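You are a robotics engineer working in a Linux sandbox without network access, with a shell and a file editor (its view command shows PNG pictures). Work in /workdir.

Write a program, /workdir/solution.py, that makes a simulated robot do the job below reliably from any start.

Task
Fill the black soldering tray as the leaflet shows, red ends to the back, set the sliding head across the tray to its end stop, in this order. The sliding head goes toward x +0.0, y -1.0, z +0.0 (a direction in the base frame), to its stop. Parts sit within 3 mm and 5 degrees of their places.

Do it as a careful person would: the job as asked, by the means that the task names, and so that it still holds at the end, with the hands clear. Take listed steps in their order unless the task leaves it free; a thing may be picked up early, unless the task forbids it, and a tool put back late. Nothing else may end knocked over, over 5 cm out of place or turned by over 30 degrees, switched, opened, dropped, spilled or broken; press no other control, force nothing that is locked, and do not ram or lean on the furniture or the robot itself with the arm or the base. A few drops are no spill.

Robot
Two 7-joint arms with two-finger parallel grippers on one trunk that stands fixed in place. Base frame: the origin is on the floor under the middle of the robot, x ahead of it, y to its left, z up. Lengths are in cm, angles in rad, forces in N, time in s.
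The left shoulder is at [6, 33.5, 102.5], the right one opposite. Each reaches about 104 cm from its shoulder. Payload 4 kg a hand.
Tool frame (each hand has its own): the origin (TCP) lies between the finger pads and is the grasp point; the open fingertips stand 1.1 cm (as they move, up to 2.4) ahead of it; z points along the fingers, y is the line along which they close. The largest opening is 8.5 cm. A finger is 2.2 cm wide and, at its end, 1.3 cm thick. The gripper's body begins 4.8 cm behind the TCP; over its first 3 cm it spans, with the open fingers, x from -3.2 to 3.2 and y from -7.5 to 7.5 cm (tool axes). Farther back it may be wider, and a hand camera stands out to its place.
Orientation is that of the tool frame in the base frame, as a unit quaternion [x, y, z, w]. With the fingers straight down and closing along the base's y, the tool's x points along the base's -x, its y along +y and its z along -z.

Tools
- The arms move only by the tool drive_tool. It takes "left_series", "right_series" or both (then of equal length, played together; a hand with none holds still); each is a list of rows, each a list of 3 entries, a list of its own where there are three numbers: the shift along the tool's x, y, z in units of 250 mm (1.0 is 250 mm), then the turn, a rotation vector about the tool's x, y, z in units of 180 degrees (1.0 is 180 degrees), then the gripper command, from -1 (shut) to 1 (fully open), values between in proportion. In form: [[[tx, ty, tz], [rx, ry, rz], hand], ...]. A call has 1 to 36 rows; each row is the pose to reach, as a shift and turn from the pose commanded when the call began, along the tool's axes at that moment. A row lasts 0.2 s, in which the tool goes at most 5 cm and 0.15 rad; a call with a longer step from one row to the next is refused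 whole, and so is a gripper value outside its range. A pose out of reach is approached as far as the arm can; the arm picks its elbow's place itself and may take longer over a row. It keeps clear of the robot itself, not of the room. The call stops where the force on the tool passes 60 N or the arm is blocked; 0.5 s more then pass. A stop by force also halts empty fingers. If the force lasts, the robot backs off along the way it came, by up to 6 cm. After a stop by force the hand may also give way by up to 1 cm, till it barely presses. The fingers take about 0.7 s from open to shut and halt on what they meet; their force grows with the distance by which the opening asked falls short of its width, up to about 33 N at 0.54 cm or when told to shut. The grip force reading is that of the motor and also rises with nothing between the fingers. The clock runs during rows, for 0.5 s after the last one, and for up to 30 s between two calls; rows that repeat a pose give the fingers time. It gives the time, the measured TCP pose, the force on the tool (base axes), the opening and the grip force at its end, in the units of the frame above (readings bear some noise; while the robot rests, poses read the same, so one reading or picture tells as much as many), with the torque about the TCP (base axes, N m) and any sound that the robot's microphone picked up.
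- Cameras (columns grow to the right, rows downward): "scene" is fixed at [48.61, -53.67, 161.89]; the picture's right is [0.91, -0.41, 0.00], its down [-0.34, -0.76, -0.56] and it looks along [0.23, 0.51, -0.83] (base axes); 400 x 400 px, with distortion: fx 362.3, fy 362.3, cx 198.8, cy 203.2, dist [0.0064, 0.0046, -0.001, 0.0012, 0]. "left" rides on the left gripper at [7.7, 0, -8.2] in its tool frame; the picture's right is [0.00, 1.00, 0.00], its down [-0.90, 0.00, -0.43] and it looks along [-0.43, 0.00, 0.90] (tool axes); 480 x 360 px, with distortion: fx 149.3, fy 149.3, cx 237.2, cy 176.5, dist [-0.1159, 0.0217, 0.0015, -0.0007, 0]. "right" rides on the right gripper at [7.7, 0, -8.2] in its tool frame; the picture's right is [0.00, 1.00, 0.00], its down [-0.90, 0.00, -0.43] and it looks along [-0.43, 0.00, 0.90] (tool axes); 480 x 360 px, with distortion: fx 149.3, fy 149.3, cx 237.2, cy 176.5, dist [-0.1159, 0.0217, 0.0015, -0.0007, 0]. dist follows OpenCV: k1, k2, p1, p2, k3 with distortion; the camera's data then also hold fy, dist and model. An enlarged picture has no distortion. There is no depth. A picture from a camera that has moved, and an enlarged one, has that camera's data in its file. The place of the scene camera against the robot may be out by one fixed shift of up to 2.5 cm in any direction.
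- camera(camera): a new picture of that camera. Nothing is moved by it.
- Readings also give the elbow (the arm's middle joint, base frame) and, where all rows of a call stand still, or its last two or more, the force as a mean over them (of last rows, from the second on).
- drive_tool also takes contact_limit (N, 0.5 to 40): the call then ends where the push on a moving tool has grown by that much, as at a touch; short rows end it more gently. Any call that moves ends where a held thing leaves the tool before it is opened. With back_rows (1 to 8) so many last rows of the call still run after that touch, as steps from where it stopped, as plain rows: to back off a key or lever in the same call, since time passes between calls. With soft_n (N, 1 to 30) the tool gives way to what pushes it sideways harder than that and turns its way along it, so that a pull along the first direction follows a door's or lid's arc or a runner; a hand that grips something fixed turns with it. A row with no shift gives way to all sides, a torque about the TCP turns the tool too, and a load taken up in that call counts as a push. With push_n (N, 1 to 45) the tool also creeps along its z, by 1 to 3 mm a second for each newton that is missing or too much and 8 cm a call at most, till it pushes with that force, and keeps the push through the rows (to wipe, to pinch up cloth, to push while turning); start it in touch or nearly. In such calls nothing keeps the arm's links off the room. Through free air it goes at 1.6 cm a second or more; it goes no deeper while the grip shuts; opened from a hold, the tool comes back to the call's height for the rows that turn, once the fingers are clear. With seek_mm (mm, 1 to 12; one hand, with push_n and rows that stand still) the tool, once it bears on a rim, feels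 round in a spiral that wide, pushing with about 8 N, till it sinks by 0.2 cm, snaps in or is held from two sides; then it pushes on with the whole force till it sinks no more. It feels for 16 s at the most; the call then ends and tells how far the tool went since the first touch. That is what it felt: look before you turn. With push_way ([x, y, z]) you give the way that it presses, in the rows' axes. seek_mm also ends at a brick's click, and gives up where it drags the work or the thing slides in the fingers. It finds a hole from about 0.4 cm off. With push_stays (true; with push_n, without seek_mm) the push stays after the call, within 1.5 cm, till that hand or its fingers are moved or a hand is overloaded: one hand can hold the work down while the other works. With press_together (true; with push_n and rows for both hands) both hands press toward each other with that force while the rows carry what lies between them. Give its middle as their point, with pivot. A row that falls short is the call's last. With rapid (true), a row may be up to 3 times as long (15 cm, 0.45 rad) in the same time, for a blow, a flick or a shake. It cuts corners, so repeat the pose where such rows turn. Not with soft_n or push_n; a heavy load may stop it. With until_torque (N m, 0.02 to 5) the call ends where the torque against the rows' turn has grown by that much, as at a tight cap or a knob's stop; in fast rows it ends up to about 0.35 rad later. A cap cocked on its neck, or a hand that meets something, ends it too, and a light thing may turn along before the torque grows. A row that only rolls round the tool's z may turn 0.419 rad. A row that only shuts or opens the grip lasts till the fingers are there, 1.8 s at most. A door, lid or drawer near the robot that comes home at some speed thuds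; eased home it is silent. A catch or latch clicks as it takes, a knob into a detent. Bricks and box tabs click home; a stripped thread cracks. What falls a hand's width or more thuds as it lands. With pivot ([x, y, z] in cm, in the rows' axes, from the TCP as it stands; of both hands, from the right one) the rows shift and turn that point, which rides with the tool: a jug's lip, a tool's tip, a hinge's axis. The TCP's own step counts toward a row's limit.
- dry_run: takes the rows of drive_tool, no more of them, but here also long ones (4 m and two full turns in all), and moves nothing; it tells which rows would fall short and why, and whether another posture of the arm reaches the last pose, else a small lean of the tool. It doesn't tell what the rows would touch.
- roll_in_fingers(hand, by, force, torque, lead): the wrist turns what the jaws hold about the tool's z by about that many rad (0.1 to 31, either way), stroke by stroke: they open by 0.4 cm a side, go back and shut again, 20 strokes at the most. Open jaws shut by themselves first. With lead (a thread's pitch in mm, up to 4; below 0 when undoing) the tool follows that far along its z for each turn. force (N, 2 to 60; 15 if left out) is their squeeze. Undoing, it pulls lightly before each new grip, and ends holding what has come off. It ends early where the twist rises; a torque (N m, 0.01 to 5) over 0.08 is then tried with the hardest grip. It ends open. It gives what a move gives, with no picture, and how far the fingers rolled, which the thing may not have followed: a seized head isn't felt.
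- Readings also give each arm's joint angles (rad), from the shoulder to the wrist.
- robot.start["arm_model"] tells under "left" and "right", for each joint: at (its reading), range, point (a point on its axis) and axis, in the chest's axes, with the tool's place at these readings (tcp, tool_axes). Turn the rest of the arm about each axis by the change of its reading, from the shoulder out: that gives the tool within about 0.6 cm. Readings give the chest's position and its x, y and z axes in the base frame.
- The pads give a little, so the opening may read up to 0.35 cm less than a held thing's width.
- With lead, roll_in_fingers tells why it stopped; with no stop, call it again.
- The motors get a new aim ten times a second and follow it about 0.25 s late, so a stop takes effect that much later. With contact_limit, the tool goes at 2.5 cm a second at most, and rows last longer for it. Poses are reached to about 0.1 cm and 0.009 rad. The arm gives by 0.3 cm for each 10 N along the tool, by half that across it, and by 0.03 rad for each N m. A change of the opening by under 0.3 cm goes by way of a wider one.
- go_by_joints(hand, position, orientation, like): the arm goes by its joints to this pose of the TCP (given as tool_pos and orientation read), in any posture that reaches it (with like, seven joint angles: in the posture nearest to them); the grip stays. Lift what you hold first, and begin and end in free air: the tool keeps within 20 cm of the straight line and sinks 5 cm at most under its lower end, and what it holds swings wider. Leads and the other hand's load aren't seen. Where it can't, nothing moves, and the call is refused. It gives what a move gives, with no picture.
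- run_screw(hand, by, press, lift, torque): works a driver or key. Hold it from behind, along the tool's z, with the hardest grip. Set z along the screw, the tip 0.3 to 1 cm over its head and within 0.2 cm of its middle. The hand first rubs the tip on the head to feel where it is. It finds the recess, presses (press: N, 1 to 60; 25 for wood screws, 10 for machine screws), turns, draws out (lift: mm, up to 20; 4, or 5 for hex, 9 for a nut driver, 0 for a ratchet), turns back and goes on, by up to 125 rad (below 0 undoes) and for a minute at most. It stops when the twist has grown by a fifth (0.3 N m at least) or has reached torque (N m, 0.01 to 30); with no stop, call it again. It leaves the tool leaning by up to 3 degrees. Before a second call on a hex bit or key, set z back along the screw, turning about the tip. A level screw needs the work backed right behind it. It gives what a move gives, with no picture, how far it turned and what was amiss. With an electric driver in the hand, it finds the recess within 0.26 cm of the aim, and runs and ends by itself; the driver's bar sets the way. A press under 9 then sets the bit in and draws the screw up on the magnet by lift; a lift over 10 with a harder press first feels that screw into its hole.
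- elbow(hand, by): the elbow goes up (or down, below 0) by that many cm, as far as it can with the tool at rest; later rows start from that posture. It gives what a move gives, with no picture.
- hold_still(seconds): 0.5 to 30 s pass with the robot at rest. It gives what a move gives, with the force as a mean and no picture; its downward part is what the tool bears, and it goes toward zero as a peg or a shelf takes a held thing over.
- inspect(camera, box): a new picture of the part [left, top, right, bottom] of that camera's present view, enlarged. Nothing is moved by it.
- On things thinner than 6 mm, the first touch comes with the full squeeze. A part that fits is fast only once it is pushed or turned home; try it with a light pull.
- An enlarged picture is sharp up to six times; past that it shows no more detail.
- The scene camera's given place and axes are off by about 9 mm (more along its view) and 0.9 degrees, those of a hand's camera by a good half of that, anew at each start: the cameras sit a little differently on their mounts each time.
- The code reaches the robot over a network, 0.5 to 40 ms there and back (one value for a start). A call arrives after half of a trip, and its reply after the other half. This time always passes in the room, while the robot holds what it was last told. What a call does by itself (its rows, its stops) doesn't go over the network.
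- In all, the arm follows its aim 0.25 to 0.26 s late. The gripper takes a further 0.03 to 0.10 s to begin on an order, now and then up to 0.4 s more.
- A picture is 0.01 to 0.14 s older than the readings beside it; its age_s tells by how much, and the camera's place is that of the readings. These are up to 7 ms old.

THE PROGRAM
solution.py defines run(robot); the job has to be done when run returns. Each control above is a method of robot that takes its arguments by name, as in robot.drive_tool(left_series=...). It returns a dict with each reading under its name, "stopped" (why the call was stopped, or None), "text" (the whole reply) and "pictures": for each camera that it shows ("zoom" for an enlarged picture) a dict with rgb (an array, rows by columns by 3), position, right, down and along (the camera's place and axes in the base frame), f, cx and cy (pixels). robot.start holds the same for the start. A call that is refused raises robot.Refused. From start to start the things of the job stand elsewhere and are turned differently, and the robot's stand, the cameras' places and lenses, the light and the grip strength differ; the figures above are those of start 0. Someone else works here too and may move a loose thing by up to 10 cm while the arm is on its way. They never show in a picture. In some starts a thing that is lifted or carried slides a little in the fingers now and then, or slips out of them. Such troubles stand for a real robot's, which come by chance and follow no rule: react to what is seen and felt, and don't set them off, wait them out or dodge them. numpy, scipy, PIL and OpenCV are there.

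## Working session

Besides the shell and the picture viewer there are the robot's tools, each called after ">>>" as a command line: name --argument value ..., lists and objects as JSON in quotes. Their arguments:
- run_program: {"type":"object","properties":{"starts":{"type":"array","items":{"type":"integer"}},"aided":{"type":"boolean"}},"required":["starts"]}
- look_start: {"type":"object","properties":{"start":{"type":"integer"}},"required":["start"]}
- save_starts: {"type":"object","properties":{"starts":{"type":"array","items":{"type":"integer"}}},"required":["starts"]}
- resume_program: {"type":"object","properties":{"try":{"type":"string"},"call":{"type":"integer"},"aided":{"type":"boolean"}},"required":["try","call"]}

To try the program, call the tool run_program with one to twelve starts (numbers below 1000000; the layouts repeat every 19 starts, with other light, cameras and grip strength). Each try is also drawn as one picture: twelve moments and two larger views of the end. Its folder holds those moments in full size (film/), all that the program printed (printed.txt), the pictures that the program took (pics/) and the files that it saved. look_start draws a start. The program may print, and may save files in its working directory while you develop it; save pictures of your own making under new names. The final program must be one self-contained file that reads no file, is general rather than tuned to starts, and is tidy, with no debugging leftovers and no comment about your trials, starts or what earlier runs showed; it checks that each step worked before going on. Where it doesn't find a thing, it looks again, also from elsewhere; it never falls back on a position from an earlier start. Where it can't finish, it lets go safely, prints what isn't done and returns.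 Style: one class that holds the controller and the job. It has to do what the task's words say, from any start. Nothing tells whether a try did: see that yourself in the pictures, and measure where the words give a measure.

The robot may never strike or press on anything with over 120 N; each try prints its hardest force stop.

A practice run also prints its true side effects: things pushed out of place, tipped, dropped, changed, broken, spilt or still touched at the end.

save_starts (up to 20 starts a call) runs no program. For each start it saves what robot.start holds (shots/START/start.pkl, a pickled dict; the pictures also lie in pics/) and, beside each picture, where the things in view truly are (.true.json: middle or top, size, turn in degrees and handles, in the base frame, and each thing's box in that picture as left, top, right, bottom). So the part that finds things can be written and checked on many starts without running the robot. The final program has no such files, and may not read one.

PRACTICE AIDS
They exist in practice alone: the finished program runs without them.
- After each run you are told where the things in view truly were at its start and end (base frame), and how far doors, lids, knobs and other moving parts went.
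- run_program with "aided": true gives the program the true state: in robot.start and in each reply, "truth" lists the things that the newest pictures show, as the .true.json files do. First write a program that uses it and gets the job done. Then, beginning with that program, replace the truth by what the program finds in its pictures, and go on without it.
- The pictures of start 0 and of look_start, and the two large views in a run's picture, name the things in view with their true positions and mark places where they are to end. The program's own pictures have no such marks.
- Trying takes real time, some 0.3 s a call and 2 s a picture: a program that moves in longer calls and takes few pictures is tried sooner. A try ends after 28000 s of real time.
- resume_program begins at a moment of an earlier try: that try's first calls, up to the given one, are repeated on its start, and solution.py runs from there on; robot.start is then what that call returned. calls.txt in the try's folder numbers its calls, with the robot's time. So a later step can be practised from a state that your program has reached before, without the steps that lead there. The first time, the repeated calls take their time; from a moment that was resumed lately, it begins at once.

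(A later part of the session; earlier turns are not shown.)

```bash
cd /workdir/dev; cat src/a_geometry.py src/b_models.py
```

```text
"""Fill the soldering tray as the leaflet shows, then slide the head to its end stop.

Lengths are in cm, poses are 4x4 matrices, and a box is [x0, x1, y0, y1, z0, z1].
Things are measured by fitting models of their edges to the hand cameras' pictures.
"""
from functools import cache
from itertools import islice, product
from types import SimpleNamespace as Record

import cv2
import numpy as np
from numpy.linalg import inv, norm
from scipy.optimize import least_squares
from scipy.spatial.transform import Rotation


# ---------------------------------------------------------------- geometry

def frame(position=(0, 0, 0), turn=(0, 0, 0)):
    pose = np.eye(4)
    pose[:3, :3] = Rotation.from_rotvec(turn).as_matrix()
    pose[:3, 3] = position
    return pose


def twist(pose):
    """The shift and the rotation vector of a pose, as six numbers."""
    return np.r_[pose[:3, 3], Rotation.from_matrix(pose[:3, :3]).as_rotvec()]


def flat(position=(0, 0, 0), yaw=0.0):
    return frame(position, (0, 0, np.radians(yaw)))


def leaning(position, yaw, lean):
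    """A tool pose whose fingers lean from straight down toward the camera's side."""
    return flat(position, yaw) @ frame(turn=(0, -np.radians(lean), 0)) @ frame(turn=(np.pi, 0, 0))


def shifted(pose, shift):
    return frame(shift) @ pose


def carry(pose, points):
    return np.asarray(points, float) @ pose[:3, :3].T + pose[:3, 3]


def unit(vectors):
    return vectors / (norm(vectors, axis=-1, keepdims=True) + 1e-12)


def distance(a, b):
    return norm(a[:3, 3] - b[:3, 3])


def angle(a, b):
    return np.degrees(norm(twist(inv(a) @ b)[3:]))


def mirrored(boxes, axis):
    boxes = np.array(boxes, float)
    other = boxes.copy()
    other[:, [2 * axis, 2 * axis + 1]] = -boxes[:, [2 * axis + 1, 2 * axis]]
    return np.vstack([boxes, other])


def crosses(start, ends, boxes):
    """Which of the lines from one start to many ends pass through a box."""
    way = (ends - start)[:, None] + 1e-9
    a, b = (boxes[:, 0::2] - start) / way, (boxes[:, 1::2] - start) / way
    return (np.minimum(a, b).max(2).clip(min=0) < np.maximum(a, b).min(2).clip(max=1)).any(1)


def gap(points, boxes, horizon=3.0):
    """The least distance from points to boxes, below zero where one lies inside."""
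    near = ((boxes[:, 0::2] < points.max(0) + horizon) & (boxes[:, 1::2] > points.min(0) - horizon)).all(1)
    if not near.any():
        return horizon
    out = np.maximum(boxes[near, 0::2] - points[:, None], points[:, None] - boxes[near, 1::2])
    return min(horizon, (norm(out.clip(min=0), axis=2) + out.max(2).clip(max=0)).min())


def skin(box, step):
    """Points spread over the faces of a box."""
    axes = [np.linspace(a, b, max(1, int(np.ceil((b - a) / step))) + (b > a)) for a, b in zip(box[0::2], box[1::2])]
    points = np.array(list(product(*axes)))
    return points[(np.isclose(points, box[0::2]) | np.isclose(points, box[1::2])).any(1)]


# ---------------------------------------------------------------- the gripper

HANDS = ("left", "right")
SIDE = {"left": 1, "right": -1}
SHOULDER, WRIST, REACH = np.array([6, 33.5, 102.5]), 30.95, 72.9
FULL_OPENING = 8.5
MOUNT = frame((7.7, 0, -8.2), (0, -np.arctan2(.43, .9), 0)) @ flat(yaw=90)


def fingertip(opening):
    """How far the fingertips stand ahead of the TCP."""
    return np.sqrt(33.05 - (opening / 2 - .57) ** 2) - 3.3


def gripper_boxes(opening):
    """Pads, finger links and palm in the tool's frame."""
    y, z = opening / 2, fingertip(opening)
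    half = [(-1.1, 1.1, y, y + .8, z - 3.75, z), (-.8, .8, y, y + 1.3, z - 3.75, z - .45),
            (-1.6, 1.6, y, y + 1.5, z - 5.2, z - 3.6), (-.7, .7, y, y + 3.2, z - 5.9, z - 3),
            (-1.95, 1.95, .6 * y, y + 1.4, -7, z - 5.2), (-.7, .7, y, max(5, y + 3.25), -9.3, -3.3),
            (-2, 2, 0, 2.5, -6.5, -4.8), (-2.6, 2.6, 0, 4.2, -10, -6.5)]
    return mirrored(half, 1)


@cache
def gripper_skin(opening):
    """Points on the hand, its fittings and the wrist, in the tool's frame."""
    turns = np.arange(24) * np.pi / 12
    rings = [np.c_[r * np.cos(turns), r * np.sin(turns), z + 0 * turns]
             for z, r in [(-7.8, 3.2)] + [(z, 3.85 if z > -23 else 4.7) for z in np.arange(-10, -37, -1.5)]]
    fittings = [(6.5, 9.8, -1.4, 1.4, -11.7, -8.2), (3.8, 6.5, -.6, .6, -12.6, -10.4),
                (3.5, 8, -4.6, 4.6, -16.6, -14.2), (-5.4, -3, -1.5, 1.5, -12, -8.2)]
    return np.vstack(rings + [skin(box, .6 if box[5] > 0 else 1.2) for box in [*gripper_boxes(opening), *fittings]])


def stretch(hand, tool):
    """The distance from the shoulder to the wrist."""
    return norm(carry(tool, (0, 0, -WRIST)) - SHOULDER * (1, SIDE[hand], 1))


def attitude(hand, tool):
    """A tool's lean, as a level rotation vector, and its yaw, counted the way that this wrist can turn."""
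    lean = np.cross((0, 0, -1), tool[:3, 2])
    lean = unit(lean) * np.arctan2(norm(lean), -tool[2, 2])
    ahead = frame(turn=-lean)[:3, :3] @ tool[:3, 0]
    middle = -SIDE[hand] * np.radians(50)
    yaw = (np.arctan2(ahead[1], ahead[0]) - middle + np.pi) % (2 * np.pi) - np.pi + middle
    return np.r_[lean[:2], yaw]


def reaches(hand, tool):
    return stretch(hand, tool) < REACH and -195 < SIDE[hand] * np.degrees(attitude(hand, tool)[2]) < 100


def between(hand, start, goal, step=3.0):
    """Tool poses along a straight way that starts and ends gently; the step is their mean spacing."""
    a, b = (np.r_[pose[:3, 3], attitude(hand, pose)] for pose in (start, goal))
    count = int(max(norm((b - a)[:3]) / step, (norm((b - a)[3:5]) + abs(b[5] - a[5])) / .09)) + 1
    shares = np.arange(1, count + 1) / count
    stations = a + (b - a) * (shares ** 2 * (3 - 2 * shares))[:, None]
    return [frame(s[:3], (s[3], s[4], 0)) @ leaning((0, 0, 0), np.degrees(s[5]), 0) for s in stations]


def grasps(body, depth, yaws, rolls=(0,)):
    """Ways to pinch a box, with the fingertips down to some depth; the tool poses are in the box's frame."""
    corners, ways = skin(body, np.inf), []
    for yaw, roll, lean in product(yaws, rolls, range(-50, 51, 5)):
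        turn = flat(yaw=yaw) @ frame(turn=(np.radians(roll), 0, 0)) @ leaning((0, 0, 0), 0, lean)
        axis = turn[:3, 1]
        width, span = 2 * body[2 * abs(axis[:2]).argmax() + 1], np.ptp(corners @ axis)
        opening = round(span + (.7 if roll else 1.2), 1)
        pad = carry(turn, skin((-1.1, 1.1, 0, 0, fingertip(span) - 2.4, fingertip(span)), .15))
        rise = depth - pad[:, 2].min() + max(0, abs(axis[2]) * (opening / 2 + .8) - .2)
        faces = [pad + side * axis * width / 2 + (0, 0, rise) for side in (1, -1)]
        if max(face[:, 2].min() for face in faces) < body[5] - .25:
            x, y, _ = np.mean([face[(face[:, 2] > body[4]) & (face[:, 2] < body[5])].mean(0) for face in faces], 0)
            ways.append(Record(tool=shifted(turn, (-x, -y, rise)), width=width, opening=opening,
                               cost=abs(lean - 15) / 15 + abs(roll) / 4 + abs((yaw + 45) % 90 - 45) / 10))
    return sorted(ways, key=lambda way: way.cost)


def crowding(room):
    """What it costs to grasp with so little room."""
    return 8 * max(0, .9 - room) + 12 * max(0, -room)


def pinched(hold):
    """A part's pose in the tool's frame once the pads have squared and centred it."""
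    axis = hold[:3, abs(hold[1, :3]).argmax()]
    swing = np.cross(axis, (0, np.sign(axis[1]), 0))
    return frame(hold[:3, 3] * (1, 0, 1), unit(swing) * np.arcsin(norm(swing))) @ frame(turn=twist(hold)[3:])


# ---------------------------------------------------------------- edge models
# An edge sample is [point, tangent, face normal, colour, outline]. The colour (weights of log RGB)
# is stronger on the tangent's left. An outline counts only where it is seen against the background.

LIGHT, DARK = (1 / 3, 1 / 3, 1 / 3), (-1 / 3, -1 / 3, -1 / 3)
RED, GREEN, BLUE, COPPER, GOLD = (1, -1, 0), (-.5, 1, -.5), (-1, 0, 1), (1, 0, -1), (0, 1, 0)


def segment(a, b, normal, colour, step, outline=False):
    a, b = np.array(a, float), np.array(b, float)
    count = max(1, round(norm(b - a) / step))
    return np.array([[*(a + (b - a) * (k + .5) / count), *unit(b - a), *normal, *colour, outline] for k in range(count)])


def polygon(corners, colour, step, outline=False):
    following = np.roll(corners, -1, 0)
    normal = unit(np.cross(corners, following).sum(0))
    return np.vstack([segment(a, b, normal, colour, step, outline) for a, b in zip(corners, following)])


def rectangle(x0, x1, y0, y1, z, colour, step, outline=False):
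    return polygon([(x0, y0, z), (x1, y0, z), (x1, y1, z), (x0, y1, z)], colour, step, outline)


def circle(centre, radius, colour, count=12, outline=False):
    turns = np.arange(count) * 2 * np.pi / count
    ring = np.c_[np.cos(turns), np.sin(turns), 0 * turns] * radius / np.cos(np.pi / count)
    return polygon(centre + ring, colour, np.inf, outline)


def silhouette(boxes, colour, step):
    """The outlines of all faces of some boxes."""
    faces = []
    for box, axis, side in product(boxes, range(3), (0, 1)):
        ring = [(side, 0, 0), (side, 1, 0), (side, 1, 1), (side, 0, 1)][::1 if side else -1]
        corners = [[box[2 * k + end] for k, end in enumerate(np.roll(corner, axis))] for corner in ring]
        faces.append(polygon(corners, colour, step, True))
    return np.vstack(faces)


def shape(edges, boxes=(), **more):
    return Record(edges=np.vstack(edges), boxes=np.reshape(boxes, (-1, 6)), **more)


def pads_model(opening):
    """The outlines of the finger pads as the hand's camera sees them, about the point between the fingertips."""
    edges = []
    for side in (1, -1):
        inner, outer = side * opening / 2, side * (opening / 2 + .65)
        lines = [((.55, inner, 0), (-.55, inner, 0)), ((-1.1, inner, -.6), (-1.1, inner, -3)),
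                 ((1, outer - side * .1, -.23), (1, inner + side * .1, -.23)), ((1.1, outer, -1.1), (1.1, outer, -.6))]
        edges += [segment(*line[::side], (.7, 0, -.7), DARK, .08) for line in lines]
    return shape(edges)


# ---------------------------------------------------------------- the machine and its parts
# The tray's frame has its origin in the tray's middle, level with the tops of the fences.
# A part has a coloured patch by which it is noticed, and a key feature that tells it from look-alikes.

COLUMNS, ROWS, POSTS = (9.3, 3.1, -3.1, -9.3), (3.16, -3.16), (13.1, -13.1)
BENCH, PLATE, RACK = -2.38, -1.93, -1.0


def tray_model():
    quarter = [(0, .2, 0, 1.86), (0, 1.2, 1.86, 2.26), (5.12, 6.52, 1.86, 2.26), (6.12, 6.52, 0, 1.86)]
    column = mirrored(mirrored([(*piece, -1.5, 0) for piece in quarter], 0), 1)
    fences = np.vstack([column + (0, 0, y, y, 0, 0) for y in COLUMNS])
    rim = mirrored(mirrored([(6.9, 7.39, 0, 14.98, -2, -.36), (0, 7.39, 14.5, 14.98, -2, -.36)], 0), 1)
    pins = [box for y in COLUMNS for box in ((-.2, .2, y - .7, y + .7, 0, .85), (-.18, .18, y - .18, y + .18, 0, 1.65))]
    posts = [(x - .3, x + .3, y - .3, y + .3, -.2, 1.65) for x, y in product(ROWS, POSTS)]
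    edges = [rectangle(*box[:4], 0, LIGHT, .35, True) for box in fences]
    edges += [circle((x, y, -.245), .595, LIGHT) for x, y in product(ROWS, POSTS)]
    border = [rectangle(-7.39, 7.39, -14.98, 14.98, -.36, DARK, .8, True)]
    border += [rectangle(6.9, 7.39, y - 1.88, y + 1.88, -.36, RED, .6) for y in COLUMNS]
    return shape(edges + border, np.vstack([fences, rim, pins, posts]), border=shape(border))


def panel_model():
    """A solar panel, with its red end toward +x."""
    bounds = np.array([-2.9, 2.9, -1.8, 1.8, -.15, .15])
    band, cell = rectangle(2.12, 2.9, -1.8, 1.8, .15, RED, .3), rectangle(-2.05, 2.05, -1.62, 1.62, .15, BLUE, .4)
    tabs = [rectangle(x - .25, x + .25, -.67, .67, .15, GOLD, .17) for x in (2.52, -2.52)]
    return shape([band, cell, *tabs], bounds, name="panel", bounds=bounds, turns=(0,), key=shape([band]),
                 patch=Record(hues=(-15, 13), lengths=(2.4, 4.6), centre=(2.5, 0, .15), yaws=(90, -90)),
                 grasps=grasps(bounds, -.75, (0, 180)), usual=(-14, 8))


def link_model():
    """A copper link: a bridge on two feet, with its channel along x."""
    sides = mirrored([(-.69, .69, .3, .42, -.69, .69), (-.69, .69, .3, .94, -.69, -.56)], 1)
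    boxes, hole = np.vstack([(-.69, .69, -.42, .42, .55, .69), sides]), circle((0, 0, .68), .26, DARK, 16)
    return shape([silhouette(boxes, COPPER, .15), hole], boxes, name="link", turns=(0, 180), key=shape([hole]),
                 bounds=np.array([-.7, .7, -.95, .95, -.7, .7]),
                 patch=Record(hues=(12, 45), lengths=(1.1, 3.4), centre=(0, 0, 0), yaws=range(0, 180, 12)),
                 grasps=grasps((-.7, .7, -.43, .43, -.7, .7), -.4, [a + b for a in range(0, 360, 90) for b in range(-30, 31, 10)],
                               (0, 10, -10, 17, -17, 24, -24)), usual=(5, 33))


def bar_model():
    """A green hold-down bar, lying along x, with a hole near each end."""
    bounds = np.array([-14.1, 14.1, -.7, .7, -.6, .6])
    holes = [circle((x, 0, .6), .4, DARK, 20) for x in POSTS]
    return shape([silhouette([bounds], GREEN, .4), *holes], bounds, name="bar", bounds=bounds, turns=(0, 180),
                 key=shape(holes), patch=Record(hues=(115, 165), lengths=(26, 31), centre=(0, 0, .3), yaws=(0,)),
                 grasps=grasps(bounds, -.3, (0, 180)), usual=(0, -32))


TRAY, PANEL, LINK, BAR = tray_model(), panel_model(), link_model(), bar_model()

# The rail with its stops, the sliding head at the start of its way, and the leaflet's corner behind them.
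RAIL = np.array([(10, 13, -24, 27.5, -2.1, 3.6), (10.2, 12.8, -24, -21.6, 3, 5.1), (10.2, 12.8, 25.6, 26.9, 3, 5.1)])
SPOOL = [(10.05 - 2.55 * np.cos(a), 10.05 + 2.55 * np.cos(a), 21.4, 24.6, 8.6, 11.2 + 2.55 * np.sin(a + .2))
         for a in np.arange(8) * .2]
HEAD = np.array([(9.2, 13.7, 20.5, 25.5, 1.3, 4.7), (10.1, 12.8, 21.7, 24.3, 4.7, 8.6), (0, 12.8, 21.7, 24.3, 7, 8.6),
                 (9.5, 10.7, 21.1, 24.9, 7.4, 11.9), (-1.8, 7.1, 21.2, 24.8, 7.1, 11.7), (-1.5, 4.5, 20, 25.5, 1.6, 9),
                 (-1.5, 1.5, 21.5, 24.5, 11.5, 17.7), *SPOOL])
MACHINE = np.vstack([RAIL, HEAD, (21, 60, -26, 14, -2, 25)])
FIXTURES = np.vstack([MACHINE, TRAY.boxes])
# What a travelling hand keeps clear of: the machine, and whatever lies on the bench or in the tray.
CLUTTER = np.vstack([MACHINE, (-21, 60, -90, 90, -9, -.9), (-7.4, 7.4, -15, 15, -2, 1.7)])
```

```bash
cd /workdir/dev; cat src/c_vision.py src/d_robot.py
```

```text
# ---------------------------------------------------------------- pictures

def pixels(view, points):
    seen = carry(view.world, points)
    return view.centre + view.focus * seen[..., :2] / seen[..., 2:].clip(min=.1)


def on_level(view, spots, height):
    """Where the lines of sight through some pixels meet a level plane."""
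    rays = np.c_[(np.atleast_2d(spots) - view.centre) / view.focus, np.ones(len(np.atleast_2d(spots)))]
    rays = rays @ view.world[:3, :3]
    return view.eye + rays * (height - view.eye[2]) / rays[:, 2:].clip(max=-1e-3)


def shades(view, spots):
    """The log colours at some rows of pixels."""
    spots = spots.astype(np.float32)
    return cv2.remap(view.image, spots[..., 0], spots[..., 1], cv2.INTER_LINEAR, borderMode=cv2.BORDER_REPLICATE)


def in_sight(view, points, screens=()):
    spots = pixels(view, points)
    seen = ((spots > 3) & (spots < np.array(view.image.shape[1::-1]) - 4)).all(1)
    for pose, boxes in [*view.screens, *screens]:
        seen &= ~crosses(carry(inv(pose), view.eye), carry(inv(pose), points), boxes)
    return seen


def shown_edges(view, model, pose, screens=()):
    """The edge samples of a model that a view should show, and their normals in the picture."""
    eye, edges = carry(inv(pose), view.eye), model.edges
    edges = edges[((eye - edges[:, :3]) * edges[:, 6:9]).sum(1) > 0]
    edges = edges[in_sight(view, carry(pose, edges[:, :3]), screens)]
    points, tangents, normals = edges[:, :3], edges[:, 3:6], edges[:, 6:9]
    beside = points + .02 * np.cross(tangents, normals)
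    inner = (edges[:, 12] > 0) & crosses(eye, 2 * beside - eye, model.boxes)
    edges = edges[~inner & ~crosses(eye, points + .02 * normals, model.boxes)]
    along = unit(pixels(view, carry(pose, edges[:, :3] + .01 * edges[:, 3:6])) - pixels(view, carry(pose, edges[:, :3])))
    return edges, np.c_[-along[:, 1], along[:, 0]]


def scale(view, points):
    """Pixels per cm at some points."""
    return view.focus / np.median(carry(view.world, points)[:, 2])


def sweep(view, model, poses, reach, step, screens=()):
    """The best of some poses, each tried with level shifts, and its score."""
    steps = np.arange(-round(reach / step), round(reach / step) + 1) * step
    shifts = np.array(list(product(steps, steps, [0])))
    best = (poses[0], -1)
    for pose in poses:
        edges, normals = shown_edges(view, model, pose, screens)
        if len(edges) < 8:
            continue
        points = carry(pose, edges[:, :3])
        spots = pixels(view, points[:, None] + shifts)
        across = normals[:, None] * max(1, .7 * step * scale(view, points))
        contrast = (shades(view, spots - across) - shades(view, spots + across)) @ edges[:, 9:12, None]
        scores = np.tanh(contrast[..., 0] / .4).mean(0)
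        if scores.max() > best[1]:
            best = (shifted(pose, shifts[scores.argmax()]), scores.max())
    return best


def find_edges(view, model, pose, reach, screens):
    """Where the picture shows each edge sample, searched along its normal."""
    edges, normals = shown_edges(view, model, pose, screens)
    if len(edges) == 0:
        return Record(view=view, points=edges[:, :3], spots=normals, normals=normals, count=0, slack=1)
    points = carry(pose, edges[:, :3])
    spots, density = pixels(view, points), scale(view, points)
    reach = max(2, reach * density)
    offsets = np.arange(-reach - 2, reach + 2.25, .5)
    lines = spots[:, None] + offsets[:, None] * normals[:, None]
    along = 1.5 * normals[:, None, ::-1] * (1, -1)
    profile = sum(shades(view, lines + k * along) for k in (-1, 0, 1)) / 3
    rows, offsets = np.arange(len(edges)), offsets[2:-2]
    contrast = ((profile[:, :-4] - profile[:, 4:]) @ edges[:, 9:12, None])[..., 0]
    chosen = (contrast * np.exp(-.5 * (offsets / reach) ** 2) * (abs(offsets) <= reach)).argmax(1)

    # Blur shifts an edge of the log picture toward its dark side, so it is placed by the plain values.
    slope = np.exp(profile[:, :-4]) - np.exp(profile[:, 4:])
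    slope = (slope @ unit(slope[rows, chosen])[..., None])[..., 0]
    peak = (slope * (abs(offsets - offsets[chosen, None]) <= 1.5)).argmax(1).clip(1, len(offsets) - 2)
    before, top, after = (slope[rows, peak + k] for k in (-1, 0, 1))
    found = (contrast[rows, chosen] > .06) & (top >= before) & (top >= after)
    offset = offsets[peak] + .5 * ((before - after) / (2 * (before - 2 * top + after) - 1e-9)).clip(-1, 1)
    return Record(view=view, points=edges[found, :3], spots=(spots + offset[:, None] * normals)[found],
                  normals=normals[found], count=len(edges), slack=max(1, .035 * density))


def fit(views, model, pose, spread, reaches=(.4, .25, .12, .06), screens=()):
    """Fit a model to the edges in some views; gives its pose and the share of its edges that were found.

    The spread tells how far (cm, rad) each of its six freedoms is likely to be from the given pose.
    """
    first, stiffness = pose, 1 / np.array(spread, float) ** 2
    for reach in reaches:
        finds = [find_edges(view, model, pose, reach, screens) for view in views]
        if sum(len(find.points) for find in finds) < 8:
            return first, 0.0

        def misses(at):
            return np.concatenate([((pixels(f.view, carry(at, f.points)) - f.spots) * f.normals).sum(1) / f.slack
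                                   for f in finds])

        for _ in range(4):
            miss = misses(pose)
            slopes = np.stack([(misses(pose @ frame(e[:3], e[3:])) - miss) / 1e-4 for e in 1e-4 * np.eye(6)], 1)
            weights = 1 / (1 + (miss / max(.5, 1.5 * np.median(abs(miss)))) ** 2)
            step = -np.linalg.solve(slopes.T @ (slopes * weights[:, None]) + np.diag(stiffness),
                                    slopes.T @ (weights * miss) + stiffness * twist(inv(first) @ pose))
            pose = pose @ frame(step[:3], step[3:])
    return pose, (abs(miss) < 1).sum() / sum(find.count for find in finds)


def patches(view, patch, height):
    """The middles and directions of the spots in a view that have a certain colour and length."""
    low, high = patch.hues
    coloured = ((2. * view.hsv[..., 0] - low) % 360 <= high - low) & (view.hsv[..., 1] > 50) & (view.hsv[..., 2] > 40)
    count, labels, sizes, _ = cv2.connectedComponentsWithStats(coloured.astype(np.uint8))
    for label in np.flatnonzero(sizes[1:, cv2.CC_STAT_AREA] > 30) + 1:
        points = on_level(view, np.argwhere(labels == label)[:, ::-1], height)
        middle, sides, yaw = cv2.minAreaRect(points[:, :2].astype(np.float32))
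        if patch.lengths[0] < max(sides) < patch.lengths[1]:
            yield yaw + 90 * (sides[1] > sides[0]), np.r_[middle, height]


def shows_key(views, model, pose, screens=()):
    return fit(views, model.key, pose, (.02, .02, .02, .01, .01, .01), (.06,), screens)[1] > .5


def find_parts(view, model, heights):
    """The poses of all parts of one kind in a view, which may lie at any of some heights."""
    heights = np.array(heights) - model.bounds[4] + model.patch.centre[2]
    for yaw, middle in patches(view, model.patch, heights.mean()):
        places = [on_level(view, pixels(view, middle), height)[0] for height in heights]
        poses = [flat(place, yaw + turn) @ frame(np.negative(model.patch.centre))
                 for place in places for turn in model.patch.yaws]
        pose, score = sweep(view, model, poses, .4, .1)
        if score > .3 and in_sight(view, carry(pose, skin(model.bounds, 1))).mean() > .6:
            pose, quality = fit([view], model, pose, (.5, .5, .3, .01, .01, .2), (.2, .12, .06))
            if quality > .5 and shows_key([view], model, pose):
                yield pose


# ---------------------------------------------------------------- the job

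class Mishap(Exception):
    """A step did not go as planned."""


class TrayJob:
    POSTURE = [0.3, 0.5, -0.1, 1.4, 0.0, 1.1, -0.3]
    ABOVE, HOVER = (0, 0, 4.2), (0, 0, 2.5)
    SPOTS = [(-14, 8), (-14, 28), (-14, -10), (0, 35), (17, 27), (0, -32), (0, 8), (0, -8), (-14, -30),
             (14, 40), (14, -36), (-6, 46), (-4, -44)]

    def __init__(self, robot):
        self.robot = robot
        self.state = robot.start
        self.lens = {hand: robot.start["pictures"][hand] for hand in HANDS}
        self.mount = {hand: MOUNT for hand in HANDS}
        self.tool = {hand: self.reading(hand) for hand in HANDS}
        self.averaged = {hand: 1 for hand in HANDS}
        self.asked = {hand: FULL_OPENING for hand in HANDS}
        self.hand = "left"
        self.tray = self.held = None
        self.loose, self.failed = [], []
        self.slots = [Record(model=model, pose=pose, filled=False) for model, pose in
                      [(PANEL, flat((ROWS[0], y, -.32))) for y in COLUMNS]
                      + [(PANEL, flat((ROWS[1], y, -.32))) for y in COLUMNS[::-1]]
                      + [(LINK, flat((0, y, .53), 90)) for y in COLUMNS]
                      + [(BAR, flat((x, 0, .43), 90)) for x in ROWS]]

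    # ------------------------------------------------------------ plain moves of the working hand

    def reading(self, hand):
        return frame(self.state[f"{hand}_tool_pos"], Rotation.from_quat(self.state[f"{hand}_orientation"]).as_rotvec())

    def here(self):
        return self.tool[self.hand]

    def opening(self):
        return float(np.clip(self.state[f"{self.hand}_gripper_width"], 0, FULL_OPENING))

    def arrive(self, aim):
        """Take in a move's result. The arm is steadier than its readings, so they only nudge the known pose."""
        hand, reading = self.hand, self.reading(self.hand)
        arrived = not self.state["stopped"] and distance(reading, aim) < .7 and angle(reading, aim) < 3
        self.averaged[hand] = min(self.averaged[hand] + 1, 10) if arrived else 1
        nudge = twist(inv(aim) @ reading) / self.averaged[hand]
        self.note("off", twist(inv(aim) @ reading), self.averaged[hand])
        self.tool[hand] = aim @ frame(nudge[:3], nudge[3:])
        if self.held and self.opening() < self.held.width - .55:
            self.held = None
            raise Mishap("a part slipped out of the fingers")
        return arrived

    def drive(self, poses, **options):
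        """Drive through some poses, one row each; tells whether the tool got to the last."""
        grip = 2 * self.asked[self.hand] / FULL_OPENING - 1
        for first in range(0, len(poses), 36):
            batch = poses[first:first + 36]
            steps = [twist(inv(self.here()) @ pose) for pose in batch]
            rows = [[(step[:3] / 25).tolist(), (step[3:] / np.pi).tolist(), grip] for step in steps]
            self.state = self.robot.drive_tool(**{f"{self.hand}_series": rows}, **options)
            if not self.arrive(batch[-1]):
                return False
        return True

    def move(self, goal, step=3.0):
        return self.drive(between(self.hand, self.here(), goal, step) + [goal])

    def feel(self, goal, step, force):
        """Creep to a pose until something is touched; gives the distance that is left."""
        way = self.here()[:3, 3] - goal[:3, 3]
        shares = np.linspace(1, 0, int(norm(way) / step) + 2)[1:]
        self.drive([shifted(goal, share * way) for share in shares], contact_limit=force)
        return float((self.here()[:3, 3] - goal[:3, 3]) @ unit(way))

    def set_opening(self, opening):
        self.asked[self.hand] = opening
        self.drive([self.here()])

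    def home_pose(self):
        return leaning((46, 35 * SIDE[self.hand], 105), 0, 10)

    def untwist(self):
        """Bring the arm into the posture from which it works."""
        goal = self.home_pose()
        self.state = self.robot.go_by_joints(hand=self.hand, position=goal[:3, 3].tolist(), like=self.POSTURE,
                                             orientation=Rotation.from_matrix(goal[:3, :3]).as_quat().tolist())
        self.arrive(goal)

    def use(self, hand):
        """Make a hand the working one, once the other is out of the way."""
        if hand != self.hand:
            self.travel(self.home_pose())
            self.hand = hand

    # ------------------------------------------------------------ travelling

    def room(self, tool, boxes, opening=None):
        """How far the hand, with what it holds, stays from some boxes in the tray's frame."""
        points = gripper_skin(round(opening or max(self.opening(), self.asked[self.hand]), 1))
        if self.held and not opening:
            points = np.vstack([points, carry(self.held.hold, skin(self.held.model.bounds, 1))])
        return gap(carry(inv(self.tray) @ tool, points), boxes)

    def is_free(self, start, goal, margin):
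        longest = max(REACH, stretch(self.hand, start), stretch(self.hand, goal)) + .01
        return all(stretch(self.hand, pose) < longest and self.room(pose, CLUTTER) > margin
                   for pose in between(self.hand, start, goal, 1.5))

    def detours(self, pose):
        """Places to which the hand can withdraw from a pose in a straight line."""
        side = SIDE[self.hand]
        shifts = [(0, 0, 0), (0, 0, 4), (0, 0, 9), (-3, 0, 16), (-5, 0, 24), (-13, 0, 3), (-20, 0, 6), (0, 8 * side, 3)]
        places = [shifted(pose, shift) for shift in shifts] + [pose @ frame((0, 0, -back)) for back in (8, 16, 24)]
        margin = min(1.0, self.room(pose, CLUTTER) - .15)
        return [place for place in places if stretch(self.hand, place) < REACH + .3 and self.is_free(pose, place, margin)]

    def travel(self, goal):
        """Go to a pose by the shortest way found that keeps clear of the machine."""
        start = self.here()
        stations = [start, goal]
        if not self.is_free(start, goal, 1.0):
            ways = sorted(product(self.detours(start), self.detours(goal)),
                          key=lambda way: distance(start, way[0]) + distance(*way) + distance(way[1], goal))
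            way = next((way for way in ways if self.is_free(*way, 1.0)), None)
            if way is None:
                raise Mishap("there is no clear way for the hand")
            stations = [start, *way, goal]
        poses = [pose for a, b in zip(stations, stations[1:]) for pose in between(self.hand, a, b)]
        if not self.drive(poses + [goal]):
            raise Mishap("the arm did not get through")

    # ------------------------------------------------------------ looking

    def look(self, point, radius):
        """An enlarged picture of the surroundings of a point."""
        lens, tool = self.lens[self.hand], self.here()
        world = inv(tool @ self.mount[self.hand])
        x, y, depth = carry(world, point)
        off = np.array([x, y]) / depth
        squeeze = 1 + lens["dist"][0] * (off @ off) + lens["dist"][1] * (off @ off) ** 2
        size = np.array(lens["rgb"].shape[1::-1])
        half = size / size[1] * np.clip(lens["f"] * np.arctan(radius / depth), 27, size[1] / 2 - 1)
        middle = np.clip((lens["cx"], lens["cy"]) + lens["f"] * off * squeeze, half, size - half)
        box = [int(side) for side in (*(middle - half), *(middle + half))]
        picture = self.robot.inspect(camera=self.hand, box=box)["pictures"]["zoom"]
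        rgb = cv2.GaussianBlur(picture["rgb"].astype(np.float32), (0, 0), .7)
        screens = [(tool, gripper_boxes(self.opening()))] + ([] if self.tray is None else [(self.tray, MACHINE)])
        return Record(image=np.log(rgb + 20), hsv=cv2.cvtColor(rgb.astype(np.uint8), cv2.COLOR_RGB2HSV),
                      focus=picture["f"], centre=np.array([picture["cx"], picture["cy"]]), world=world,
                      eye=inv(world)[:3, 3], tool=tool, screens=screens)

    def viewpoints(self, point, away):
        """Tool poses from which the camera sees a point from so far away, the steepest views first."""
        sight = carry(MOUNT, away * unit(np.array([0, -.12, 1])))
        for lean, yaw in product((20, 30, 40, 50), (0, -30, 30, -60, 60, -90)):
            pose = leaning((0, 0, 0), yaw * SIDE[self.hand], lean)
            pose[:3, 3] = point - carry(pose, sight)
            eye, aim = carry(inv(self.tray), [(pose @ MOUNT)[:3, 3], point])
            if (stretch(self.hand, pose) < REACH - .8 and self.room(pose, CLUTTER) > 1.5
                    and not crosses(eye, aim[None], MACHINE + np.tile((-.8, .8), 3))[0]):
                yield pose

    def find_fingertips(self):
        """The pose of the point between the open fingertips, in the camera's frame."""
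        best = Record(quality=0)
        for x, y in ((62, 38), (56, 44), (66, 30), (58, 22)):
            self.move(leaning((x, y * SIDE[self.hand], 104), 0, 28))
            model, tips = pads_model(self.opening()), self.here() @ frame((0, 0, fingertip(self.opening())))
            view = self.look(carry(tips, (0, 0, -.7)), 5.5)
            view.screens = []
            tips, _ = sweep(view, model, [tips @ frame((0, 0, z)) for z in np.arange(-2, 2.1, .2)], 1.5, .1)
            tips, quality = fit([view], model, tips, (1, 1, 1, .003, .003, .03), (.25, .12, .06))
            self.note("pads", quality, twist(inv(view.tool) @ tips))
            if quality > best.quality:
                best = Record(quality=quality, pose=view.world @ tips)
            if quality > .8:
                break
        if best.quality < .5:
            raise Mishap("the camera does not show the fingers")
        return best.pose

    def find_tray(self):
        """Search the bench for the tray, from one place after another."""
        for x, y in ((52, 8), (52, -5), (58, 25), (45, 12)):
            self.move(leaning((x, y * SIDE[self.hand], 104), 0, 25))
            guess = flat((x + 18, 0, 76))
            view = self.look(guess[:3, 3], 35)
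            pose, _ = sweep(view, TRAY.border, [guess @ flat(yaw=yaw) for yaw in range(-15, 16, 5)], 22, .6)
            pose, quality = fit([view], TRAY.border, pose, (3, 3, 3, .005, .005, .1), (1.5, 1, .5, .3))
            self.note("tray", quality, twist(pose))
            if quality > .55:
                return pose
        raise Mishap("the tray is not to be found")

    def calibrate(self):
        """Work out how the camera sits on the hand, and where the tray stands, from views of fingers and tray."""
        side, sightings = SIDE[self.hand], []
        tips, tips_on_tool = self.find_fingertips(), np.array([0, 0, fingertip(self.opening())])
        first = self.mount[self.hand] = shifted(MOUNT, tips_on_tool - (MOUNT @ tips)[:3, 3])
        if self.tray is None:
            self.tray = self.find_tray()
        for place, yaw, lean in (((-6, 3, 11), 0, 20), ((-1, 2, 11), -90, 22), ((-6, 2, 11), -170, 5),
                                 ((-8, 6, 9), -30, 30), ((-5, 4, 10), 45, 12)):
            self.travel(leaning(carry(self.tray, np.multiply(place, (1, side, 1))), yaw * side, lean))
            view = self.look(self.tray[:3, 3], 15)
            pose, _ = sweep(view, TRAY, [shifted(self.tray, (0, 0, z)) for z in (0, -.4, .4, -.8, .8)], 1.6, .2)
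            pose, quality = fit([view], TRAY, pose, (1, 1, 1, .01, .01, .03), (.3, .2, .12, .06))
            self.note("sighting", quality, twist(pose))
            if quality > .5:
                sightings.append((view.tool, view.world @ pose))
            if len(sightings) == 4:
                break
        if len(sightings) < 3:
            raise Mishap("the tray is not seen well enough")

        def unpack(x):
            return first @ frame(x[:3], x[3:6]), flat(x[6:9], x[9])

        def misses(x):
            mount, tray = unpack(x)
            seen = [twist(inv(tray) @ tool @ mount @ pose) * (1, 1, 1, 15, 15, 30) for tool, pose in sightings]
            fingers = twist(mount @ tips)
            return np.concatenate([*seen, 3 * (fingers[:3] - tips_on_tool), [fingers[3:] @ (-18, 0, 24)]])

        result = least_squares(misses, np.r_[np.zeros(6), self.tray[:3, 3], 0], loss="soft_l1", f_scale=.1)
        self.mount[self.hand], self.tray = unpack(result.x)
        self.note("calib", self.hand, result.x, np.sqrt((result.fun[:-4].reshape(-1, 6) ** 2).mean(0)), len(sightings), result.fun[-4:])
```

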